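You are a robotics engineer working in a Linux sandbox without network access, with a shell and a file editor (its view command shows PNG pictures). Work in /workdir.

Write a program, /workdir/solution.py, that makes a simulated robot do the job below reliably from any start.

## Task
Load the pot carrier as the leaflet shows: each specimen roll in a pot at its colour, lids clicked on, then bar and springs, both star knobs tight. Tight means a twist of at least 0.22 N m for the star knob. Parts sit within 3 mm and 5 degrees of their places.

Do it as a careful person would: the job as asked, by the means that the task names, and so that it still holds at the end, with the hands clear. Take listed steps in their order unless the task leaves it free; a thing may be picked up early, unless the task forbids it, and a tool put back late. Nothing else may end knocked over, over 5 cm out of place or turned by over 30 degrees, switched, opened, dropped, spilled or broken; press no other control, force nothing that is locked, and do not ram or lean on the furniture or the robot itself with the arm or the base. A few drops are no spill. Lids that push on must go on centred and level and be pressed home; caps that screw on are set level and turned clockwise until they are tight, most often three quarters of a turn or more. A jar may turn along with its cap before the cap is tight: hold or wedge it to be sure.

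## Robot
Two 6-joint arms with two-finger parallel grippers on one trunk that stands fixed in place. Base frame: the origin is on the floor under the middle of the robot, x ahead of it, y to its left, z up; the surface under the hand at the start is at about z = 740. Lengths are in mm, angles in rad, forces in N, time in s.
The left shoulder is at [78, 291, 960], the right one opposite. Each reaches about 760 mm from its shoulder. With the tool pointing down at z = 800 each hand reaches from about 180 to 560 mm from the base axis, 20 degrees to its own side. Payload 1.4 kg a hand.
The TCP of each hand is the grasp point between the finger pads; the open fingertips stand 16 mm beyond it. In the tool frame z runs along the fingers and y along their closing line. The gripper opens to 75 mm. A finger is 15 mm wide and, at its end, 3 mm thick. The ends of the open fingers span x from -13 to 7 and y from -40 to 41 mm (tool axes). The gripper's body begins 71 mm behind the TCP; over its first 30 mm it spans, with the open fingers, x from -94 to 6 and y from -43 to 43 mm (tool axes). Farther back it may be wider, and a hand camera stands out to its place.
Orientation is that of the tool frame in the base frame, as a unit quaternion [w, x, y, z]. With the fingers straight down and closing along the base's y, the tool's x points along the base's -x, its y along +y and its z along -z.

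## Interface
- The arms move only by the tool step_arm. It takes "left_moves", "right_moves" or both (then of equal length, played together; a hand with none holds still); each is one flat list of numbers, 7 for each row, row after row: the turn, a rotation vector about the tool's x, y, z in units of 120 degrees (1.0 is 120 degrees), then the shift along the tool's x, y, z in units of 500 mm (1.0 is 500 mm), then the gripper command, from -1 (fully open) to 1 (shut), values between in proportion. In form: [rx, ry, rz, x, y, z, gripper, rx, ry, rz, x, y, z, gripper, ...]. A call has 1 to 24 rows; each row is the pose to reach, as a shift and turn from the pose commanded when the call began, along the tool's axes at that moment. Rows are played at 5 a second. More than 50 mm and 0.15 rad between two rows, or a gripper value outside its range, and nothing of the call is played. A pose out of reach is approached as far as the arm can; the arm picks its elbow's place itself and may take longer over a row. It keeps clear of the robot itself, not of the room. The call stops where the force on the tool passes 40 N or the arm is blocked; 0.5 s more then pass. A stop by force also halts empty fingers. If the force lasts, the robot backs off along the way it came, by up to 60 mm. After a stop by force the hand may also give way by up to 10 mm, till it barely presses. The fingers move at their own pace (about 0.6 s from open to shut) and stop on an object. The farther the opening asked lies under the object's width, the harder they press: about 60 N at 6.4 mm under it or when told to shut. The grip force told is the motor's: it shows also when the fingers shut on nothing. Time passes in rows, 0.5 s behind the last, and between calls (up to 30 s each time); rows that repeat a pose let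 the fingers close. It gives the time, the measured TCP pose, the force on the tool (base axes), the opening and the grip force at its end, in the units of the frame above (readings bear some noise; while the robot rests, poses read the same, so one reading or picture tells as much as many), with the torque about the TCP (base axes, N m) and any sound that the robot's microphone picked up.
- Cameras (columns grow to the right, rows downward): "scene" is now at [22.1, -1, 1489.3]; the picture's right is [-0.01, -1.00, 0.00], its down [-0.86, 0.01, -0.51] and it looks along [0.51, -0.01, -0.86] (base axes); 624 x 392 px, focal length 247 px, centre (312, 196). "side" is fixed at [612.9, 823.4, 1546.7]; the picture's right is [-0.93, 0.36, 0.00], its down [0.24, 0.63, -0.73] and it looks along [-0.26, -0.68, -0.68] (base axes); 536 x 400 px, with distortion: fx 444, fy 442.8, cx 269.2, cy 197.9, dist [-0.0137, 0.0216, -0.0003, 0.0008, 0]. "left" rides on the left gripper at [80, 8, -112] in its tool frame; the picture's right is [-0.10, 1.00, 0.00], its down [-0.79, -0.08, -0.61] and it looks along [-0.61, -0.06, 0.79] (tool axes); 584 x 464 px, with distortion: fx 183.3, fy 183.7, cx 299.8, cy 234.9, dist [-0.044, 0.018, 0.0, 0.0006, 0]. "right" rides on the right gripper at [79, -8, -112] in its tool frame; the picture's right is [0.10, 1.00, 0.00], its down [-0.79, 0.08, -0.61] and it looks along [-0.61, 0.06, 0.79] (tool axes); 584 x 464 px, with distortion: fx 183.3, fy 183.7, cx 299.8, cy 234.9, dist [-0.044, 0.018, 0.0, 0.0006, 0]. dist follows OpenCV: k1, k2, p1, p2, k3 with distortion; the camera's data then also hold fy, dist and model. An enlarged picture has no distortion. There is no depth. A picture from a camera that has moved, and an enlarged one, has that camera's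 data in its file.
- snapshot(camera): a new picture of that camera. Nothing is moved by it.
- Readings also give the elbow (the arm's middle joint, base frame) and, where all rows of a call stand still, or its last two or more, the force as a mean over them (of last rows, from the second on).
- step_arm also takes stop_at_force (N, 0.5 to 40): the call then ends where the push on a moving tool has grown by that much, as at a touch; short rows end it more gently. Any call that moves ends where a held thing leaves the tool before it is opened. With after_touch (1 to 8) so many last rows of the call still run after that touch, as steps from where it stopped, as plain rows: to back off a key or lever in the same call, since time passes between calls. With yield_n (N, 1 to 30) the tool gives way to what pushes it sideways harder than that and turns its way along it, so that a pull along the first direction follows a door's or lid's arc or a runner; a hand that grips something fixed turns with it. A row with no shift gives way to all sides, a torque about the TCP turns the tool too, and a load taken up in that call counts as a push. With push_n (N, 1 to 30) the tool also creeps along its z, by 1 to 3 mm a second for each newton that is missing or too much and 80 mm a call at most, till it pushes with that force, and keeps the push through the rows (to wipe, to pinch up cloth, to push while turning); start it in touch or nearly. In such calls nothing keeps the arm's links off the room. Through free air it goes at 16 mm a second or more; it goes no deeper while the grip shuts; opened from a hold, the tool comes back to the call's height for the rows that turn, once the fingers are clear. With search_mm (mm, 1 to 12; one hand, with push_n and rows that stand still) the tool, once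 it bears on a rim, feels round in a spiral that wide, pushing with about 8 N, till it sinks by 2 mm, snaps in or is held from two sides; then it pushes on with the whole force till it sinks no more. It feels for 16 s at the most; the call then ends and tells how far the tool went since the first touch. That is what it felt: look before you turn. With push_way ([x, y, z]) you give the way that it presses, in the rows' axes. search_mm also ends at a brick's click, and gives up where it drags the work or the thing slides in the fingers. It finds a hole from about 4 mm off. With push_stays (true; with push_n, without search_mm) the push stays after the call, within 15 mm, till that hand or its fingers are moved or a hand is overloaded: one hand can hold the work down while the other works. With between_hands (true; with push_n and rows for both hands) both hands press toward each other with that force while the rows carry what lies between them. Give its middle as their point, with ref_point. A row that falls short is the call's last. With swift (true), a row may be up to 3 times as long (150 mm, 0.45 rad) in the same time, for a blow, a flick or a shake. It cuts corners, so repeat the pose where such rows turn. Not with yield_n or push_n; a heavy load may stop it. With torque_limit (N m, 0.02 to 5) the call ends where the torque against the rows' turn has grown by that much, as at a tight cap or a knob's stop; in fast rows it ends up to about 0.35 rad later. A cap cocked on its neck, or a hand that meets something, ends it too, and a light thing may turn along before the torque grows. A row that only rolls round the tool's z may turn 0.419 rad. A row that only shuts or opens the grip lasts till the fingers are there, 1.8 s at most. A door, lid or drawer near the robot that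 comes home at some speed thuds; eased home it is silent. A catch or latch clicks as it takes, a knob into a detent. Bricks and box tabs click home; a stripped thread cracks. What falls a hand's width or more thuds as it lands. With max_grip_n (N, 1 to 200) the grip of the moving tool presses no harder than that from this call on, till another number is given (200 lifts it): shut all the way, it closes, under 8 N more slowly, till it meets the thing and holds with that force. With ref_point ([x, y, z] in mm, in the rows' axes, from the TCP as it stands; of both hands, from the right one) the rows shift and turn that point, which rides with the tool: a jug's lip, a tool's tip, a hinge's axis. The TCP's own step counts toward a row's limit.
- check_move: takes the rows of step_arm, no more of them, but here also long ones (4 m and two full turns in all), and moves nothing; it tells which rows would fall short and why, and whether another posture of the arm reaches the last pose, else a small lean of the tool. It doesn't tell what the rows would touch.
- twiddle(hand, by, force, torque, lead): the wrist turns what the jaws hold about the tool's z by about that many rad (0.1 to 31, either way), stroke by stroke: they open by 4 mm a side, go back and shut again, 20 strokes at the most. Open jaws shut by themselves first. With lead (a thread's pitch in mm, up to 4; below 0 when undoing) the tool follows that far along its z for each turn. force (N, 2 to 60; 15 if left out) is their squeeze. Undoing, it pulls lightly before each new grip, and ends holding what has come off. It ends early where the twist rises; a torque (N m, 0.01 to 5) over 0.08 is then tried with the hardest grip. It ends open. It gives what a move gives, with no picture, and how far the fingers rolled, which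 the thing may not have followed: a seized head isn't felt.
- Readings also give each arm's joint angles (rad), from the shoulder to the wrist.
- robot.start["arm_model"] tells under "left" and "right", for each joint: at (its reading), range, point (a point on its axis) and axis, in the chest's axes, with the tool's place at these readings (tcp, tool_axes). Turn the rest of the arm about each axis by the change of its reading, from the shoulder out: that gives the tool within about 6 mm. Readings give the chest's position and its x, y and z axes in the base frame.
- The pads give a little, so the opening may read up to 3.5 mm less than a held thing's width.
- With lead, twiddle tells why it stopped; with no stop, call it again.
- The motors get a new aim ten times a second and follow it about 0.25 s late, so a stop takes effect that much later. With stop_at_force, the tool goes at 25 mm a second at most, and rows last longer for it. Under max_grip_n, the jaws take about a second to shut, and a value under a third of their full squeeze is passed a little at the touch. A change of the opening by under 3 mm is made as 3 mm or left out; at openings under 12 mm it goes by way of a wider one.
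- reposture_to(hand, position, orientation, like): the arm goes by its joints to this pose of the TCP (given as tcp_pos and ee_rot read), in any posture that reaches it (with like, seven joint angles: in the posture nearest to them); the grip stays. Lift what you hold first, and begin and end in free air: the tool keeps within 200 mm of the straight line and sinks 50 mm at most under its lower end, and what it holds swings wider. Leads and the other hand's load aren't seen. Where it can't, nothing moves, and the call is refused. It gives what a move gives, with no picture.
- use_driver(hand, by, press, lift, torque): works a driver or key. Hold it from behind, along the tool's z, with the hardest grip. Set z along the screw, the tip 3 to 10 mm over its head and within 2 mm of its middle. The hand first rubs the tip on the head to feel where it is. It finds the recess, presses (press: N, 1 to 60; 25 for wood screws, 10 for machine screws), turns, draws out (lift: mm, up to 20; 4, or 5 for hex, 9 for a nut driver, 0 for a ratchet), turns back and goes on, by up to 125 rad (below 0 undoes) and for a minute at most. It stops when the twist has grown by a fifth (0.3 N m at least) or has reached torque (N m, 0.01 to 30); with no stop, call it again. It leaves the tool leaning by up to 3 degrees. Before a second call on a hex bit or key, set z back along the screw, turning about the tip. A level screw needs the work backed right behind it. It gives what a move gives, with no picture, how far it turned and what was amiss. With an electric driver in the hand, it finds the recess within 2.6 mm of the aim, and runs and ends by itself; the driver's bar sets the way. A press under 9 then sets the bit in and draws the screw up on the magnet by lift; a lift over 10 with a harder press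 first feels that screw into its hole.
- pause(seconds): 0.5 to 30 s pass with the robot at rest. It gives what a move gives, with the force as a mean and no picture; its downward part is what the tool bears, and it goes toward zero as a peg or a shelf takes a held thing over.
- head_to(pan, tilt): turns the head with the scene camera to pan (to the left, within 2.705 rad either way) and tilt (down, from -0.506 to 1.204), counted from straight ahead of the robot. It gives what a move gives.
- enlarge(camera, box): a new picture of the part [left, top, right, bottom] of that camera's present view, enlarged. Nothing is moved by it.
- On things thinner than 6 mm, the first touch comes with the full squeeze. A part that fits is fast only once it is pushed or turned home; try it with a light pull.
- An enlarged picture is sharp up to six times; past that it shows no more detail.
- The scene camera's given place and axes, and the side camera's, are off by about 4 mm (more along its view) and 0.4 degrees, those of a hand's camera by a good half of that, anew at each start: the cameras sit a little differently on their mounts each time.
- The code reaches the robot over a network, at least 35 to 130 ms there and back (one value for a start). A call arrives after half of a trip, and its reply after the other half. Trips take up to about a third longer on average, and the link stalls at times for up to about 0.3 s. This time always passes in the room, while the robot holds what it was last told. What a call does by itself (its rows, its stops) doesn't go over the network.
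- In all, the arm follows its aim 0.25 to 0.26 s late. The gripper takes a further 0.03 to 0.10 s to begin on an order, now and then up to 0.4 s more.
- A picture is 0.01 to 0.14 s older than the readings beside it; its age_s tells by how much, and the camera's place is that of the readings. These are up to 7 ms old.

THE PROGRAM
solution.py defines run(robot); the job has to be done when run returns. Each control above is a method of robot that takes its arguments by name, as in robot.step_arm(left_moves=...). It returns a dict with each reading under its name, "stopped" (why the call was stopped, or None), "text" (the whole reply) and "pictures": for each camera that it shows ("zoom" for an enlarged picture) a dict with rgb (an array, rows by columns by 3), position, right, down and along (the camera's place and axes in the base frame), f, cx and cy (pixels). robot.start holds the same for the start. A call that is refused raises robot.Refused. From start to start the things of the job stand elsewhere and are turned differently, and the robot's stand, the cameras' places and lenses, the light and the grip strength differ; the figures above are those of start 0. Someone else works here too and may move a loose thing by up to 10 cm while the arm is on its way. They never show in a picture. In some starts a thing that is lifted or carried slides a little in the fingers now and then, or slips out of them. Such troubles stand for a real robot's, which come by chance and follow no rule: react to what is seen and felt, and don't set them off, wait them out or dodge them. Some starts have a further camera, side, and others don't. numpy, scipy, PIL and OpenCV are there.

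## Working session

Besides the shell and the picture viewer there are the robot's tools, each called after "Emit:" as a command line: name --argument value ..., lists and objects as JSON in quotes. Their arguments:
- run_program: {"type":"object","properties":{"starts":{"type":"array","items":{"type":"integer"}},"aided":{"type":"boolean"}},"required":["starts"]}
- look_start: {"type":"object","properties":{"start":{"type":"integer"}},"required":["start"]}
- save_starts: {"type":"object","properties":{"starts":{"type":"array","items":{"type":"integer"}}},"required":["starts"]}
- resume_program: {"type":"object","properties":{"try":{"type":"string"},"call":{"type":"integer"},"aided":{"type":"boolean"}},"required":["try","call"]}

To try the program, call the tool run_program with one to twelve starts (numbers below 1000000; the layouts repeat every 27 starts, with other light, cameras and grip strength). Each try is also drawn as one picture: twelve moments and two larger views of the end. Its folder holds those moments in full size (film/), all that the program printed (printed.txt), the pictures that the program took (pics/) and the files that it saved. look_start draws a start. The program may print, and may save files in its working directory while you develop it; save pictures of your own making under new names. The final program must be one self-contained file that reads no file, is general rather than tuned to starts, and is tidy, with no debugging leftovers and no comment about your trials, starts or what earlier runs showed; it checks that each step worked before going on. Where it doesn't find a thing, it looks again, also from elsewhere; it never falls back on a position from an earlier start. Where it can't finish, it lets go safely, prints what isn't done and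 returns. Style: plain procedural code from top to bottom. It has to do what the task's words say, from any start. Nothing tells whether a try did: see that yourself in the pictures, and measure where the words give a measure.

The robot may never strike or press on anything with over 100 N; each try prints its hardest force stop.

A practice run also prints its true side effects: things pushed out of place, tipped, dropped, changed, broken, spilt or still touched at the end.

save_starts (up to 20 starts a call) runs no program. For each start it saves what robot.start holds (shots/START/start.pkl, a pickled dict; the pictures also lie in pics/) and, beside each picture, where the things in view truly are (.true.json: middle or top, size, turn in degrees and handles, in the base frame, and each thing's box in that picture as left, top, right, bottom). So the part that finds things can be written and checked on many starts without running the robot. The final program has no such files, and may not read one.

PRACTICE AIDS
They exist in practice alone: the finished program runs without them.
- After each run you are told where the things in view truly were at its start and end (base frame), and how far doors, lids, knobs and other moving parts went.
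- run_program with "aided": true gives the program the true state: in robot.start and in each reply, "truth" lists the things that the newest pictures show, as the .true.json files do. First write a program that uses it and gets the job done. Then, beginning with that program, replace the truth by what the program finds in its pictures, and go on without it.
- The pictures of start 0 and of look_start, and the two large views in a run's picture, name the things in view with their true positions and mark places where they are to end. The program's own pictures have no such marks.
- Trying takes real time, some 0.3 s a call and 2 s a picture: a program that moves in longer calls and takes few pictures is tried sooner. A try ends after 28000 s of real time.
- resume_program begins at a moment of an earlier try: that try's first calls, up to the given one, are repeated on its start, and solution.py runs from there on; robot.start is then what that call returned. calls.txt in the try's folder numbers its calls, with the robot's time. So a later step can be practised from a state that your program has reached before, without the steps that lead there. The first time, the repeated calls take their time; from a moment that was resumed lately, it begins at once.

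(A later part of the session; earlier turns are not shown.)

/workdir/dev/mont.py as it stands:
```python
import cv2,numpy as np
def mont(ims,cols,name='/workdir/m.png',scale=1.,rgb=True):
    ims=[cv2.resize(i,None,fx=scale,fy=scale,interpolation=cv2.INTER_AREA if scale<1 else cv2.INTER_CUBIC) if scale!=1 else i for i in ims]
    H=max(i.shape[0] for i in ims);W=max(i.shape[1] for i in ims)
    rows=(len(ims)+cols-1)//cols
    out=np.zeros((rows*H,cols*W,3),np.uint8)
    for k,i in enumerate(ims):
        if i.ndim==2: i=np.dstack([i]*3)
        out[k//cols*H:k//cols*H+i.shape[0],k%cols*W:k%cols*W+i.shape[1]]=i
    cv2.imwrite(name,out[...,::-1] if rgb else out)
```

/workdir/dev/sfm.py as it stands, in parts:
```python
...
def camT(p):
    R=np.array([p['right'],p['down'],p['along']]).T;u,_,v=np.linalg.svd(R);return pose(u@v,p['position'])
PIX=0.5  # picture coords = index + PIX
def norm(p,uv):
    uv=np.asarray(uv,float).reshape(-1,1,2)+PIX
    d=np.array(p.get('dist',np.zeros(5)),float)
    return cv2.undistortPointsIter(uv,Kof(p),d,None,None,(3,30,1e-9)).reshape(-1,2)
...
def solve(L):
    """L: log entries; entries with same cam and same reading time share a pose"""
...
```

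View /workdir/m.png

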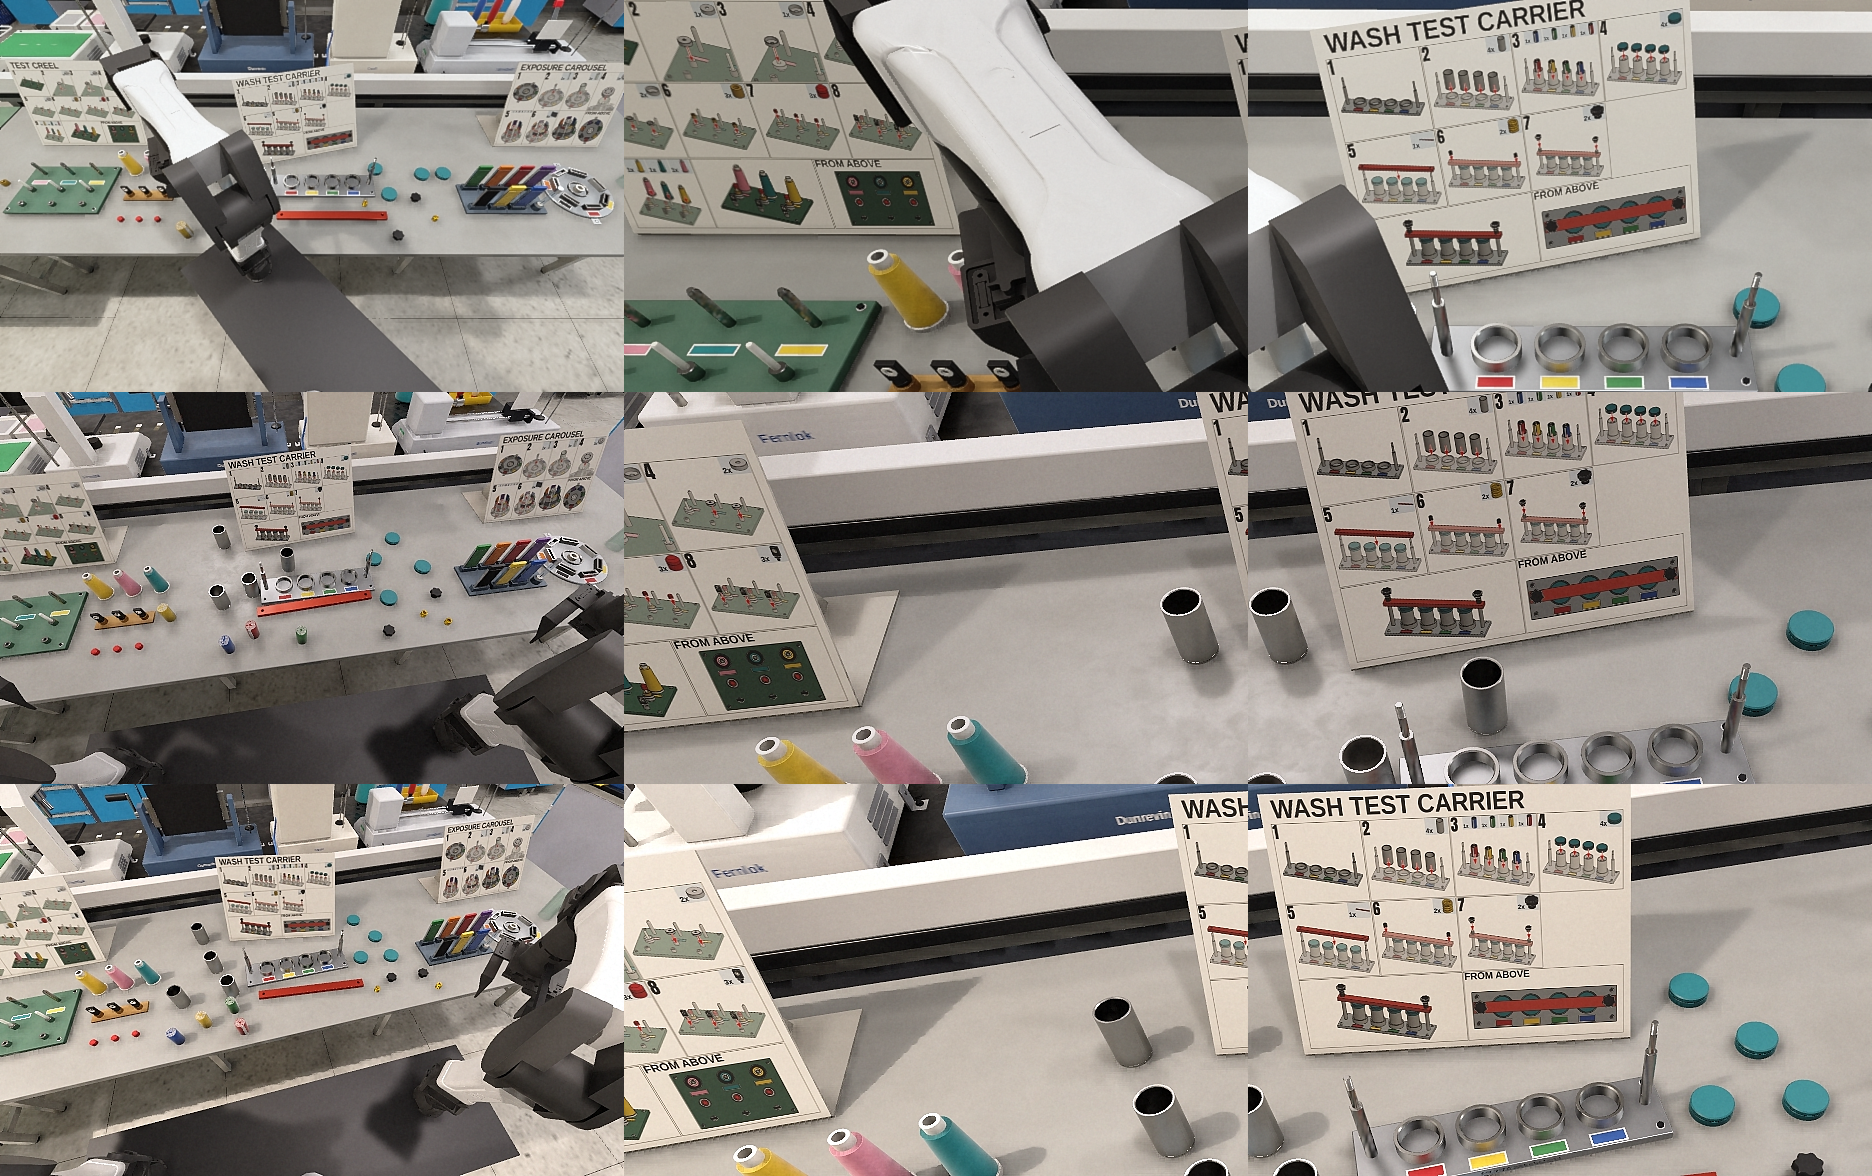

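```bash
cd /workdir; mkdir -p src; cat > src/a_geometry.py <<'E'
import itertools

import cv2
import numpy as np
from scipy.spatial.transform import Rotation

cv2.setNumThreads(1)

# ----------------------------------------------------------------------------
# Frames and arm kinematics (mm, rad)
# ----------------------------------------------------------------------------

SIDE = {"left": 1, "right": -1}
TABLE = 740.0
UP = np.array([0.0, 0.0, 1.0])
POINT_DOWN = np.diag([-1.0, 1.0, -1.0])
LINKS = np.array([[20, 0, 0], [0, 0, 264], [245, 0, 60], [0, 0, -74.07], [0, 0, 0], [-44, 0, -166.23]])
JOINT_AXES = (2, 1, 1, 1, 0, 2)
JOINT_LOW = np.array([-2.5, -1.536, -1.536, -3.107, -1.536, -2.059])
JOINT_HIGH = np.array([2.5, 2.059, 1.483, -0.035, 1.536, 2.059])


def turn(axis, angle):
    c, s = np.cos(angle), np.sin(angle)
    if axis == 0:
        return np.array([[1, 0, 0], [0, c, -s], [0, s, c]])
    if axis == 1:
        return np.array([[c, 0, s], [0, 1, 0], [-s, 0, c]])
    return np.array([[c, -s, 0], [s, c, 0], [0, 0, 1]])


def pose(rotation=np.eye(3), position=(0, 0, 0)):
    result = np.eye(4)
    result[:3, :3], result[:3, 3] = rotation, position
    return result


def shift(x=0.0, y=0.0, z=0.0):
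    return pose(position=(x, y, z))


def inverse(frame):
    return pose(frame[:3, :3].T, -frame[:3, :3].T @ frame[:3, 3])


def apply(frame, points):
    return np.asarray(points, float) @ frame[:3, :3].T + frame[:3, 3]


def unit(vector):
    return vector / (np.linalg.norm(vector, axis=-1, keepdims=True) + 1e-12)


def rotation_of(vector):
    return cv2.Rodrigues(np.array(vector, float))[0]


def vector_of(rotation):
    return Rotation.from_matrix(rotation).as_rotvec()


def small_pose(values):
    return pose(rotation_of(values[3:]), values[:3])


def wrap(angle):
    return (angle + np.pi) % (2 * np.pi) - np.pi


def shoulder(hand):
    return np.array([60.0, 300.0 * SIDE[hand], 960.0])


def bearing(hand, point):
    """Direction in which the arm has to swing to point at a place."""
    return np.arctan2(point[1] - shoulder(hand)[1], point[0] - shoulder(hand)[0])


def chain(hand, q):
    """Tool pose, and a point on and the direction of each joint's axis."""
    point, rotation, points, axes = shoulder(hand), np.eye(3), [], []
    for angle, axis, link in zip(q, JOINT_AXES, LINKS):
        points.append(point)
        axes.append(rotation[:, axis])
        rotation = rotation @ turn(axis, angle)
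        point = point + rotation @ link
    return pose(rotation @ POINT_DOWN, point), np.array(points), np.array(axes)


def forward(hand, q):
    return chain(hand, q)[0]


def solve_joints(hand, tool):
    """Joint angles for a tool pose, or None where the arm is too short."""
    rotation = tool[:3, :3] @ POINT_DOWN
    wrist = tool[:3, 3] - rotation @ LINKS[5] - shoulder(hand)
    yaw = np.arctan2(wrist[1], wrist[0])
    local = turn(2, -yaw) @ rotation
    pitch = np.arctan2(local[0, 2], local[2, 2])
    reach = turn(2, -yaw) @ wrist - turn(1, pitch) @ LINKS[3] - LINKS[0]
    upper, lower = LINKS[1, 2], np.hypot(LINKS[2, 0], LINKS[2, 2])
    cosine = (reach @ reach - upper**2 - lower**2) / (2 * upper * lower)
    if abs(cosine) > 1:
        return None
    bend = np.arccos(cosine)
    lift = np.arctan2(reach[0], reach[2]) - np.arctan2(lower * np.sin(bend), upper + lower * np.cos(bend))
    elbow = bend - np.arctan2(LINKS[2, 0], LINKS[2, 2])
    swing = -np.arcsin(np.clip(local[1, 2], -1, 1))
    return np.array([yaw, lift, elbow, pitch - lift - elbow, swing, np.arctan2(local[1, 0], local[1, 1])])


def joint_room(q):
    """Angle left before the nearest joint stop; negative beyond it."""
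    return -1.0 if q is None else float(np.min(np.minimum(q - JOINT_LOW, JOINT_HIGH - q)))


def hand_pose(position, yaw, lean=0.0, cant=0.0):
    """Tool pointing down, leaning about its closing line towards yaw, canted about the line it faces along."""
    return pose(turn(2, yaw) @ turn(0, cant) @ turn(1, -lean) @ POINT_DOWN, position)


def gravity_torques(tool, points, axes, load):
    """Torque (N m) that the links' weight and a load (kg) put on each joint."""
    centres = np.array([(points[1] + points[2]) / 2, (points[2] + points[3]) / 2, points[3], points[4],
                        apply(tool, [-34, 0, -96]), tool[:3, 3]])
    masses = np.array([1.2, 1.0, 0.35, 0.35, 0.75, load])
    carried = masses * (np.array([1, 2, 3, 4, 5, 5]) >= np.arange(6)[:, None])
    lever = carried @ centres - carried.sum(1)[:, None] * points
    return 9.81e-3 * (axes[:, 1] * lever[:, 0] - axes[:, 0] * lever[:, 1])


E
cat > src/b_models.py <<'E'
# ----------------------------------------------------------------------------
# Shapes of the parts and of the gripper
# ----------------------------------------------------------------------------

COLOURS = ("red", "yellow", "green", "blue")
PLATE_TOP = 10.0
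RING_X = (-108.0, -36.0, 36.0, 108.0)
POST_X = (-166.0, 166.0)
POST_TOP = 135.0
HOLE_X = 166.0
SIZE = {  # radius, height
    "pot": (23.0, 80.0), "roll": (15.0, 63.0), "lid": (27.0, 16.0),
    "spring": (8.6, 20.0), "knob": (18.0, 25.0), "bar": (14.0, 14.0),
}
HAND_CAMERA = {}


def circle(radius, z, x=0.0, y=0.0, count=48):
    angles = np.arange(count) * 2 * np.pi / count
    return np.c_[x + radius * np.cos(angles), y + radius * np.sin(angles), np.full(count, float(z))]


def lathe(profile, x=0.0, y=0.0):
    return np.vstack([circle(radius, z, x, y) for radius, z in profile])


def block(xs, ys, zs):
    return np.array(list(itertools.product(xs, ys, zs)), float)


def shape(points, channel, sign=1, error=0.15, name=""):
    """A convex outline; sign tells if the channel is higher inside (1), lower (-1) or either (0)."""
    return {"points": points, "channel": channel, "sign": sign, "error": error, "name": name}


G = dict(pitch=72., ly=-44., lz=10.3, lw=20., lh=7., sx=172., sy0=-44., sy1=26., sz=12., sr=3.8, ro=28., rzo=26., ri=24.5, rzi=26.,
         px=166., pr=4., ptop=135., pcham=1.2, psh=91., psr=7., mouth=20.8, mz=79.6, potr=23., pot0=1., pot1=79.3,
         lidr=27., lid0=0.5, lid1=14.5, lidr2=25.5, lid2=16., rollr=15., roll1=62.5, spr=8.5, sp0=1.5, sp1=18.5, kr=16.8, k0=15., k1=24.5, hubr=9.,
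         bl=182., bw=14., bh=14., hx=166., hr=5., plx=185., ply0=-57., ply1=37., plz=10.)


def shapes_of(kind, colours):
    g = G
    if kind == "carrier":
        xs = np.array([-1.5, -.5, .5, 1.5]) * g["pitch"]
        return ([shape(block((x - g["lw"], x + g["lw"]), (g["ly"] - g["lh"], g["ly"] + g["lh"]), [g["lz"]]), c, name="label") for x, c in zip(xs, colours)]
                + [shape(circle(g["sr"], g["sz"], x, y), "dark", 1, 0.3, "screw") for x in (-g["sx"], g["sx"]) for y in (g["sy0"], g["sy1"])]
                + [shape(circle(g["ro"], g["rzo"], x), "dark", 0, 0.3, "ringo") for x in xs]
                + [shape(circle(g["ri"], g["rzi"], x), "dark", 0, 0.3, "ringi") for x in xs]
                + [shape(lathe([(g["pr"], g["psh"]), (g["pr"], g["ptop"] - g["pcham"]), (g["pr"] - g["pcham"], g["ptop"])], x), "dark", 0, 0.2, "post") for x in (-g["px"], g["px"])]
                + [shape(circle(g["psr"], g["psh"], x), "dark", 0, 0.5, "shoulder") for x in (-g["px"], g["px"])]
                + [shape(block((-g["plx"], g["plx"]), (g["ply0"], g["ply1"]), [g["plz"]]), "dark", 0, 2, "plate")])
    if kind == "pot":
        return [shape(circle(g["mouth"], g["mz"]), "dark", name="mouth"), shape(lathe([(g["potr"], g["pot0"]), (g["potr"], g["pot1"])]), "dark", 0, 0.3, "pot")]
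    if kind == "lid":
        return [shape(lathe([(g["lidr"], g["lid0"]), (g["lidr"], g["lid1"]), (g["lidr2"], g["lid2"])]), "teal", name="lid")]
    if kind == "roll":
        return [shape(lathe([(g["rollr"], 0), (g["rollr"], g["roll1"])]), colours[0], 1, 0.5, "roll")]
    if kind == "spring":
        return [shape(lathe([(g["spr"], g["sp0"]), (g["spr"], g["sp1"])]), "yellow", 1, 0.3, "spring")]
    if kind == "knob":
        return [shape(lathe([(g["kr"], g["k0"]), (g["kr"], g["k1"])]), "dark", 1, 0.8, "knob")]
    return ([shape(block((-g["bl"], g["bl"]), (-g["bw"], g["bw"]), (0, g["bh"])), "red", name="bar")]
            + [shape(circle(g["hr"], g["bh"], x), "dark", name="hole") for x in (-g["hx"], g["hx"])])


def solids_of(kind):
    """Upright cylinders (x, y, radius, bottom, top) and boxes (low corner, high corner) that fill a part."""
    if kind == "carrier":
        return ([(x, 0, 28, PLATE_TOP, 26) for x in RING_X] + [(x, 0, 7, PLATE_TOP, 91) for x in POST_X]
                + [(x, 0, 4, 91, POST_TOP) for x in POST_X] + [((-185, -57, 0), (185, 37, PLATE_TOP))])
    if kind == "bar":
        return [((-182, -14, 0), (182, 14, 14))]
    if kind == "knob":
        return [(0, 0, 10, 0, 14), (0, 0, 18, 14, 25)]
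    return [(0, 0, SIZE[kind][0], 0, SIZE[kind][1])]


# Sections of a finger: tool z, least and greatest tool x, thickness.
FINGER = np.array([[16, -9, 2, 2.5], [0, -21, 5, 6], [-10, -29, 6.5, 9], [-30, -45, 7, 16],
                   [-42, -62, 7, 21], [-50, -94, 7, 23], [-66, -94, 7, 24]], float)


def gripper_pieces(opening):
    """Convex pieces of the fingers and the gripper's body, in the tool frame."""
    pieces = [block((-94, 6), (-44, 44), (-86, -60)), lathe([(30, -80), (30, -200)], -44)]
    for side in (-1, 1):
        sections = [block((low, high), (side * opening / 2, side * (opening / 2 + thick)), [z])
                    for z, low, high, thick in FINGER]
        pieces += [np.vstack(pair) for pair in zip(sections, sections[1:])]
    return pieces


E
cat > src/c_estimate.py <<'E'
# ----------------------------------------------------------------------------
# What is known: one Kalman filter over the arms' errors, the cameras' mounts
# and the pose of every part
# ----------------------------------------------------------------------------

FLEX = np.radians([0, 0.04, 0.05, 0.33, 0.8, 0])  # rad per N m of gravity torque
PLAY = np.radians([0.06, 0.05, 0.05, 0.06, 0.08, 0.08])
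ON_TABLE = np.array([1, 1, 0, 0, 0, 0.0])

belief = {}  # mean, covariance and the named slots in them
arms = {}  # per hand: motor angles, opening, load and the pose last commanded
things = {}  # per part: kind, the frame it hangs on, its nominal pose there, its shapes


def start_belief():
    belief.update(mean=np.zeros(0), cov=np.zeros((0, 0)), slots={})
    things.clear()
    set_slot("scene", [3, 3, 6, 0.007, 0.007, 0.007])
    for hand in SIDE:
        set_slot((hand, "offset"), np.radians([1, 1, 1, 2, 2, 2.5]))
        set_slot((hand, "flex"), np.radians([0, 0.02, 0.04, 0.12, 0.3, 0]))
        set_slot((hand, "play"), PLAY)
        set_slot((hand, "mount"), [2.5, 2.5, 3, 0.004, 0.004, 0.004])


def set_slot(name, sigmas):
    """Start six values afresh at zero, with these spreads and tied to nothing."""
    if name not in belief["slots"]:
        size = len(belief["mean"])
        belief["slots"][name] = slice(size, size + 6)
        belief["mean"] = np.pad(belief["mean"], (0, 6))
        belief["cov"] = np.pad(belief["cov"], (0, 6))
    slot = belief["slots"][name]
    belief["mean"][slot] = belief["cov"][slot] = belief["cov"][:, slot] = 0
    belief["cov"][slot, slot] = np.diag(np.square(sigmas))


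def loosen(name, sigmas):
    slot = belief["slots"][name]
    belief["cov"][slot, slot] += np.diag(np.square(sigmas))


def value(name):
    return belief["mean"][belief["slots"][name]]


def joint_errors(hand, q):
    """True minus read joint angles, and the gravity torques behind the flex."""
    torques = gravity_torques(*chain(hand, q), arms[hand]["load"])
    return value((hand, "offset")) + (FLEX + value((hand, "flex"))) * torques, torques


def attach(parent, parent_rate, nominal, name):
    """A frame that hangs on another by the six values of a slot, and its twist per unit of the belief."""
    frame = parent @ nominal @ small_pose(value(name))
    axes, rate = frame[:3, :3], parent_rate.copy()
    slot = belief["slots"][name]
    rate[:3, slot] += np.hstack([(parent @ nominal)[:3, :3], np.cross(frame[:3, 3], axes.T).T])
    rate[3:, slot.start + 3:slot.stop] += axes
    return frame, rate


def frame_of(name):
    """Believed pose of the base (None), a tool or a part, and its twist per unit of the belief."""
    rate = np.zeros((6, len(belief["mean"])))
    if name is None:
        return np.eye(4), rate
    if name in things:
        return attach(*frame_of(things[name]["parent"]), things[name]["nominal"], name)
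    errors, torques = joint_errors(name, arms[name]["q"])
    tool, points, axes = chain(name, arms[name]["q"] + errors + value((name, "play")))
    screws = np.hstack([np.cross(points, axes), axes]).T
    rate[:, belief["slots"][name, "offset"]] = rate[:, belief["slots"][name, "play"]] = screws
    rate[:, belief["slots"][name, "flex"]] = screws * torques
    return tool, rate


def where(name):
    return frame_of(name)[0]


def camera_frame(view):
    if view["camera"] in SIDE:
        return attach(*frame_of(view["camera"]), HAND_CAMERA[view["camera"]], (view["camera"], "mount"))
    return attach(*frame_of(None), view["pose"], "scene")


def put(name, parent, nominal, sigmas):
    """Believe a part to be at this pose in its parent's frame."""
    things[name].update(parent=parent, nominal=nominal)
    set_slot(name, sigmas)


def add_thing(name, kind, nominal, sigmas, colours=()):
    things[name] = {"kind": kind, "colours": colours, "shapes": shapes_of(kind, colours), "solids": solids_of(kind)}
    put(name, None, nominal, sigmas)


def correct(prior, information, pull):
    """Set the belief to the prior corrected by a measurement, linearised at the present mean."""
    mean, cov = prior
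    posterior = np.linalg.solve(np.eye(len(mean)) + cov @ information, cov)
    belief["cov"] = (posterior + posterior.T) / 2
    belief["mean"] = mean + belief["cov"] @ (pull + information @ (belief["mean"] - mean))


# ----------------------------------------------------------------------------
# Pictures: outlines of the known shapes are fitted to colour edges
# ----------------------------------------------------------------------------


def make_view(camera, picture):
    """A picture with its lens, scaled so that the grey bench reads 1 in each colour."""
    rgb = picture["rgb"].astype(np.float32)
    sample = rgb[::4, ::4].reshape(-1, 3) + 1
    sample = sample[sample.mean(1) > 0.55 * np.percentile(sample.mean(1), 80)]
    grey = np.ones(3)
    for spread in (0.3, 0.15, 0.08):
        scaled = sample / grey
        plain = np.ptp(scaled, axis=1) < spread * scaled.mean(1)
        grey = np.median(sample[plain], 0) if plain.sum() > 50 else grey
    axes = np.array([picture["right"], picture["down"], picture["along"]]).T
    return {"camera": camera, "rgb": rgb / (grey if grey.max() > 1 else 128).astype(np.float32), "channels": {},
            "pose": pose(Rotation.from_matrix(axes).as_matrix(), picture["position"]),
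            "focal": np.array([picture["f"], picture.get("fy", picture["f"])]),
            "centre": np.array([picture["cx"], picture["cy"]]) - 0.5,
            "dist": np.array(picture.get("dist", np.zeros(5)), float), "size": np.array(rgb.shape[1::-1])}


def channel(view, name):
    """How strongly each pixel shows a colour (or darkness); about 0 on the bench."""
    if name not in view["channels"]:
        red, green, blue = cv2.split(cv2.GaussianBlur(view["rgb"], (0, 0), 0.6))
        light = (red + green + blue) / 3
        chroma = {"red": lambda: red - np.maximum(green, blue),
                  "yellow": lambda: np.minimum(red, green) - blue,
                  "green": lambda: 1.5 * (green - np.maximum(red, blue)),
                  "blue": lambda: 1.3 * (blue - np.maximum(red, green)),
                  "teal": lambda: 1.3 * (np.minimum(green, blue) - red)}
        view["channels"][name] = 1 - light if name == "dark" else np.clip(chroma[name]() / (0.4 + 0.6 * light), 0, 0.9)
    return view["channels"][name]


def to_pixels(view, local):
    """Pixels of points given in the camera's frame."""
    flat = local[..., :2] / np.maximum(local[..., 2:], 1.0)
    k1, k2, p1, p2, k3 = view["dist"]
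    x, y = flat[..., 0], flat[..., 1]
    r2 = np.minimum(x * x + y * y, 5.0)
    radial = 1 + r2 * (k1 + r2 * (k2 + r2 * k3))
    bent = np.stack([x * radial + 2 * p1 * x * y + p2 * (r2 + 2 * x * x),
                     y * radial + p1 * (r2 + 2 * y * y) + 2 * p2 * x * y], -1)
    return bent * view["focal"] + view["centre"]


def on_level(view, camera, pixels, z):
    """Where the rays through these pixels meet a level plane; NaN for rays that miss it."""
    lens = np.array([[view["focal"][0], 0, view["centre"][0]], [0, view["focal"][1], view["centre"][1]], [0, 0, 1]])
    flat = cv2.undistortPoints(np.array(pixels, float).reshape(-1, 1, 2), lens, view["dist"]).reshape(-1, 2)
    rays = np.c_[flat, np.ones(len(flat))] @ camera[:3, :3].T
    length = (z - camera[2, 3]) / np.minimum(rays[:, 2], -1e-6)
    return camera[:3, 3] + rays * np.where((rays[:, 2] < -0.1) & (length > 0), length, np.nan)[:, None]


def sample_at(image, pixels):
    grid = np.asarray(pixels, np.float32).reshape(-1, pixels.shape[-2], 2)
    return cv2.remap(image, grid, None, cv2.INTER_LINEAR, borderMode=cv2.BORDER_REPLICATE).reshape(pixels.shape[:-1])


def in_picture(view, pixels, margin=3):
    return np.all((pixels > margin) & (pixels < view["size"] - 1 - margin), -1)


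def outline(view, camera, points):
    """Samples along the outline of convex points: their places, pixels, outward normals and pixel gradients."""
    local = apply(inverse(camera), points)
    if local[:, 2].min() < 15:
        return None
    order = cv2.convexHull((1000 * local[:, :2] / local[:, 2:]).astype(np.float32), returnPoints=False).ravel()
    corners = local[np.r_[order, order[0]]]
    run = np.r_[0, np.cumsum(np.linalg.norm(np.diff(corners[:, :2] / corners[:, 2:], axis=0), axis=1))] * view["focal"][0]
    if run[-1] < 14 or len(order) < 3:
        return None
    count = int(np.clip(run[-1] / 4, 16, 110))
    marks = (np.arange(count) + 0.5) * run[-1] / count
    index = np.searchsorted(run, marks) - 1
    share = ((marks - run[index]) / (run[index + 1] - run[index]))[:, None]
    near, far = (1 - share) / corners[index, 2:], share / corners[index + 1, 2:]
    local = (near * corners[index] + far * corners[index + 1]) / (near + far)
    pixels = to_pixels(view, local)
    slopes = (to_pixels(view, local[:, None] + 0.01 * np.eye(3)) - pixels[:, None]) / 0.01
    along = unit(np.einsum("ni,nij->nj", corners[index + 1] - corners[index], slopes))
    normals = np.c_[along[:, 1], -along[:, 0]]
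    return {"places": apply(camera, local), "pixels": pixels, "normals": normals, "depth": local[:, 2],
            "slopes": camera[:3, :3] @ slopes}


def ray_hits(solid, origin, targets, swell):
    """Whether the stretches from origin to each target pass through a solid (all in the solid's frame)."""
    rays = targets - origin
    rays = np.where(np.abs(rays) < 1e-9, 1e-9, rays)
    if len(solid) == 2:
        low, high = (np.array(solid[0]) - swell - origin) / rays, (np.array(solid[1]) + swell - origin) / rays
        enter, leave = np.minimum(low, high).max(1), np.maximum(low, high).min(1)
    else:
        x, y, radius, bottom, top = solid
        offset, square = origin[:2] - (x, y), np.sum(rays[:, :2] ** 2, 1)
        middle = -(rays[:, :2] @ offset) / square
        half = middle**2 - (offset @ offset - (radius + swell) ** 2) / square
        half = np.sqrt(np.maximum(half, 0)) - (half < 0)
        low, high = (bottom - origin[2]) / rays[:, 2], (top + swell - origin[2]) / rays[:, 2]
        enter, leave = np.maximum(middle - half, np.minimum(low, high)), np.minimum(middle + half, np.maximum(low, high))
    return (enter < leave) & (leave > 0) & ((1 - enter) * np.linalg.norm(rays, axis=1) > 3 * swell + 2)


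def paint(mask, view, local):
    """Fill the outline of convex points, given in the camera's frame."""
    local = local[local[:, 2] > 5]
    if len(local) > 2:
        cv2.fillConvexPoly(mask, cv2.convexHull(np.clip(to_pixels(view, local), -3000, 3000).astype(np.int32)), 1)


def robot_mask(view, camera):
    """Pixels in which the robot's own hands or arms may hide the bench."""
    mask = np.zeros(view["size"][::-1], np.uint8)
    for hand in SIDE:
        tool = inverse(camera) @ where(hand)
        for piece in gripper_pieces(arms[hand]["opening"]):
            paint(mask, view, apply(tool, piece))
        if hand != view["camera"]:
            points = chain(hand, arms[hand]["q"])[1]
            joints = apply(inverse(camera), [points[0] - 120 * UP, *points[1:5], apply(where(hand), HAND_CAMERA[hand][:3, 3])])
            for start, end, radius in zip(joints, joints[1:], (55, 58, 52, 70, 26)):
                if min(start[2], end[2]) > 60:
                    paint(mask, view, np.vstack([circle(radius, 0, count=12) + joint for joint in (start, end)]))
    reach = int(2 + view["focal"][0] * 0.012)
    return cv2.dilate(mask, cv2.getStructuringElement(cv2.MORPH_ELLIPSE, (2 * reach + 1,) * 2))


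def visible_outlines(view, names):
    """The outlines of these parts as they should appear, without the samples that something hides."""
    camera, camera_rate = camera_frame(view)
    frames = {name: frame_of(name) for name in things}
    found = []
    for name in names:
        frame, rate = frames[name]
        for form in things[name]["shapes"]:
            line = outline(view, camera, apply(frame, form["points"]))
            if line is not None and in_picture(view, line["pixels"]).sum() > 4:
                found.append({**line, "thing": name, "shape": form, "rate": rate - camera_rate, "total": len(line["depth"])})
    if not found:
        return found
    if "mask" not in view:
        view["mask"] = robot_mask(view, camera)
    places, pixels, depth = (np.concatenate([line[key] for line in found]) for key in ("places", "pixels", "depth"))
    owners = np.concatenate([[line["thing"]] * line["total"] for line in found])
    seen = in_picture(view, pixels) & (depth > 45) & (sample_at(view["mask"], pixels) == 0)
    for name, (frame, _) in frames.items():
        check = np.flatnonzero(seen if name == "carrier" else seen & (owners != name))
        origin, targets = apply(inverse(frame), camera[:3, 3]), apply(inverse(frame), places[check])
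        for solid in things[name]["solids"]:
            seen[check[ray_hits(solid, origin, targets, -0.8 if name == "carrier" else 1.0)]] = False
    for line, keep in zip(found, np.split(seen, np.cumsum([line["total"] for line in found])[:-1])):
        for key in ("places", "pixels", "normals", "depth", "slopes"):
            line[key] = line[key][keep]
    return [line for line in found if len(line["depth"]) > 4]


def twist_rows(places, gradients):
    return np.c_[gradients, np.cross(places, gradients)]


def blur_of(view, line):
    """Half the width (px) over which an edge of this outline is judged."""
    return float(np.clip(line["shape"]["error"] * view["focal"][0] / line["depth"].mean(), 1.0, 4.0))


def contrast(view, line, moves):
    """How well an outline, moved by each of these pixel offsets, parts its colour from the surroundings."""
    image, step = channel(view, line["shape"]["channel"]), (0.7 + blur_of(view, line)) * line["normals"]
    pixels = line["pixels"] + moves[:, None]
    return np.clip(sample_at(image, pixels - step) - sample_at(image, pixels + step), -0.1, 0.35).mean(1) / 0.35


def best_move(view, line, spread):
    """The pixel offset at which an outline fits best, within a covariance, and its score."""
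    reach = np.minimum(3.5 * np.sqrt(np.diag(spread)), 110)
    step = max(1.0, reach.max() / 30)
    moves = np.stack(np.meshgrid(*[np.arange(-r, r + step, step) for r in reach]), -1).reshape(-1, 2)
    distance = np.einsum("ni,ij,nj->n", moves, np.linalg.inv(spread), moves)
    moves, distance = moves[distance < 13], distance[distance < 13]
    scores = contrast(view, line, moves)
    best = np.argmax(scores - 0.012 * distance)
    return moves[best], scores[best]


def align_roughly(view, names):
    """Find whole outlines one by one, each narrowing the search for the next."""
    mean = belief["mean"].copy()
    lines = [line for line in visible_outlines(view, names) if line["shape"]["sign"] > 0 and len(line["depth"]) > 0.45 * line["total"]]
    for line in sorted(lines, key=lambda line: (line["shape"]["channel"] == "dark", line["thing"] != "carrier", line["depth"].mean())):
        rows = twist_rows(np.tile(line["places"].mean(0), (2, 1)), line["slopes"].mean(0).T) @ line["rate"]
        noise = np.eye(2) * (1.0 + 0.01 * np.ptp(line["pixels"], axis=0).max() + blur_of(view, line)) ** 2
        spread = rows @ belief["cov"] @ rows.T + noise
        if np.trace(spread) < 2 * np.trace(noise) or np.trace(spread) > 2 * 70**2:
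            continue
        move, score = best_move(view, {**line, "pixels": line["pixels"] + rows @ (belief["mean"] - mean)}, spread)
        if score > 0.4:
            gain = belief["cov"] @ rows.T @ np.linalg.inv(spread)
            belief["mean"] = belief["mean"] + gain @ move
            belief["cov"] = belief["cov"] - gain @ rows @ belief["cov"]


def find_edges(view, line, reach):
    """Offset along each normal to the best edge within reach (px), and that edge's strength."""
    half = blur_of(view, line)
    steps = np.arange(-int(2 * (reach.max() + half)) - 2, int(2 * (reach.max() + half)) + 3) / 2
    image, along = channel(view, line["shape"]["channel"]), line["normals"][:, ::-1] * [-1, 1]
    pixels = line["pixels"][:, None] + steps[:, None] * line["normals"][:, None]
    profile = np.mean([sample_at(image, pixels + side * along[:, None]) for side in (-1, 0, 1)], 0)
    gap = int(round(2 * half))
    drop = profile[:, :-2 * gap] - profile[:, 2 * gap:]
    drop = cv2.blur(drop, (2 * (gap // 2) - 1, 1))
    drop, steps = (drop * line["shape"]["sign"] if line["shape"]["sign"] else np.abs(drop)), steps[gap:-gap]
    left, middle, right = drop[:, :-2], drop[:, 1:-1], drop[:, 2:]
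    peaks = (middle >= left) & (middle > right) & (np.abs(steps[1:-1]) <= reach[:, None])
    worth = np.where(peaks, middle * np.exp(-1.2 * (steps[1:-1] / reach[:, None]) ** 2), -1)
    pick = np.arange(len(drop)), worth.argmax(1)
    fine = (left[pick] - right[pick]) / np.minimum(left[pick] - 2 * middle[pick] + right[pick], -1e-6) / 4
    return steps[1:-1][pick[1]] + np.clip(fine, -0.25, 0.25), np.where(worth[pick] > 0, middle[pick], 0)


def fit_view(view, names, rounds=4):
    """Correct the belief by one picture; returns per part the share of its outline in view and of that found."""
    prior = belief["mean"].copy(), belief["cov"].copy()
    align_roughly(view, names)
    for number in range(rounds):
        lines = visible_outlines(view, names)
        information, pull = np.zeros_like(belief["cov"]), np.zeros_like(belief["mean"])
        for line in lines:
            rows = twist_rows(line["places"], np.einsum("nij,nj->ni", line["slopes"], line["normals"]))
            noise = np.hypot(0.3, line["shape"]["error"] * view["focal"][0] / line["depth"])
            spread = np.sqrt(np.einsum("ni,ij,nj->n", rows, line["rate"] @ belief["cov"] @ line["rate"].T, rows) + 1e-9)
            slack = np.minimum(np.hypot(spread, noise) + 1.0 * 0.4**number, 12)
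            line["offset"], strength = find_edges(view, line, 3 * slack + 0.5)
            faint = 0.12 if line["shape"]["sign"] else 0.05
            line["good"] = (strength > faint) & (np.abs(line["offset"]) < 2.5 * noise + 0.7)
            weights = (strength > faint) / (1 + (line["offset"] / (1.5 * slack)) ** 2) ** 2 / noise**2 * 6 / line["total"]
            line["weights"] = weights = weights * ((strength > faint).mean() > 0.35) * (line["shape"]["sign"] != 0 or number > 0)
            information += line["rate"].T @ (rows.T * weights @ rows) @ line["rate"]
            pull += line["rate"].T @ (rows.T @ (weights * line["offset"]))
        correct(prior, information, pull)
    view["lines"] = lines
    support = {}
    for name in names:
        own = [line for line in lines if line["thing"] == name and line["shape"]["sign"]]
        own = own if name == "carrier" else [line for line in own if line["shape"] is things[name]["shapes"][0]]
        seen = sum(len(line["good"]) for line in own)
        support[name] = (seen / max(sum(line["total"] for line in own), 1), sum(line["good"].sum() for line in own) / max(seen, 1))
    return support


E
cat > dev/lib.py <<'E'
import glob,pickle,sys,time
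sys.path.insert(0,'/workdir/dev')
for _f in sorted(glob.glob('/workdir/src/[a-z]_*.py')): exec(compile(open(_f).read(),_f,'exec'))
from mont import mont
np.set_printoptions(precision=2,suppress=True,linewidth=170)
def readpose(r,h):
    w,x,y,z=r[h+'_ee_rot'];return pose(Rotation.from_quat([x,y,z,w]).as_matrix(),r[h+'_tcp_pos'])
def set_arms(r):
    for h in SIDE:
        q=solve_joints(h,readpose(r,h));a=arms.setdefault(h,{'load':0.,'q':q+1})
        if np.abs(q-a['q']).max()>.004: set_slot((h,'play'),PLAY);a['dir']=np.sign(q-a['q']);a['q']=q
        a['opening']=r[h+'_gripper_width']
def draw(view,scale=1,mask=False):
    im=np.clip(view['rgb']*150,0,255).astype(np.uint8)
    if mask and 'mask' in view: im[...,2]=np.where(view['mask']>0,im[...,2]//2+100,im[...,2])
    im=cv2.resize(im,None,fx=scale,fy=scale,interpolation=cv2.INTER_CUBIC)
    for l in view.get('lines',[]):
        for p,g in zip(l['pixels'],l['good']): cv2.circle(im,tuple(int(x) for x in ((p+.5)*scale-.5)*8),8,(0,255,0) if g else (255,0,255),-1,cv2.LINE_AA,3)
    return im
E
cat > dev/geo1.py <<'E'
from lib import *
A=pickle.load(open('/workdir/runs/007_start2/w.pkl','rb'))
for h in SIDE:
    X=np.mean([inverse(readpose(l['read'],h))@make_view(h,l['pic'])['pose'] for l in A if l['cam']==h],0)
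    print(h,X[:3,3],np.round(vector_of(X[:3,:3]),5).tolist())
for s in (0,1,5,9):
    d=pickle.load(open(f'/workdir/shots/{s}/start.pkl','rb'))
    for h in SIDE:
        p=d['pictures'][h];X=inverse(readpose(d,h))@make_view(h,p)['pose'];print(s,h,X[:3,3],np.degrees(vector_of(X[:3,:3])),p['f'],p['cx'],p['cy'],p['dist']*100,p['rgb'].shape,d['pictures']['scene']['f'])
E
cd dev; python3 geo1.py
```

```text
left [  79.84    7.02 -111.13] [-0.49441, -0.54651, 1.59954]
right [  78.79   -7.8  -112.05] [-0.53158, -0.48127, 1.4143]
0 left [  81.11    7.66 -111.08] [-28.57 -31.37  91.71] 183.3 299.8 234.9 [-4.4   1.8   0.    0.06  0.  ] (464, 584, 3) 247.1
0 right [  78.96   -8.61 -112.36] [-30.51 -27.74  81.02] 183.3 299.8 234.9 [-4.4   1.8   0.    0.06  0.  ] (464, 584, 3) 247.1
1 left [  79.94    6.94 -110.85] [-28.41 -31.35  91.82] 183.3 299.8 234.9 [-4.4   1.8   0.    0.06  0.  ] (464, 584, 3) 263.4
1 right [  78.65   -7.55 -112.35] [-30.42 -27.66  81.16] 183.3 299.8 234.9 [-4.4   1.8   0.    0.06  0.  ] (464, 584, 3) 263.4
5 left [  78.78    8.11 -111.16] [-28.43 -31.33  91.82] 183.3 299.8 234.9 [-4.4   1.8   0.    0.06  0.  ] (464, 584, 3) 285.8
5 right [  80.09   -7.41 -112.37] [-30.55 -27.64  81.14] 183.3 299.8 234.9 [-4.4   1.8   0.    0.06  0.  ] (464, 584, 3) 285.8
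9 left [  79.36    8.79 -110.96] [-28.61 -31.36  91.79] 183.3 299.8 234.9 [-4.4   1.8   0.    0.06  0.  ] (464, 584, 3) 280.1
9 right [  80.07   -7.87 -112.32] [-30.68 -27.77  81.06] 183.3 299.8 234.9 [-4.4   1.8   0.    0.06  0.  ] (464, 584, 3) 280.1
```

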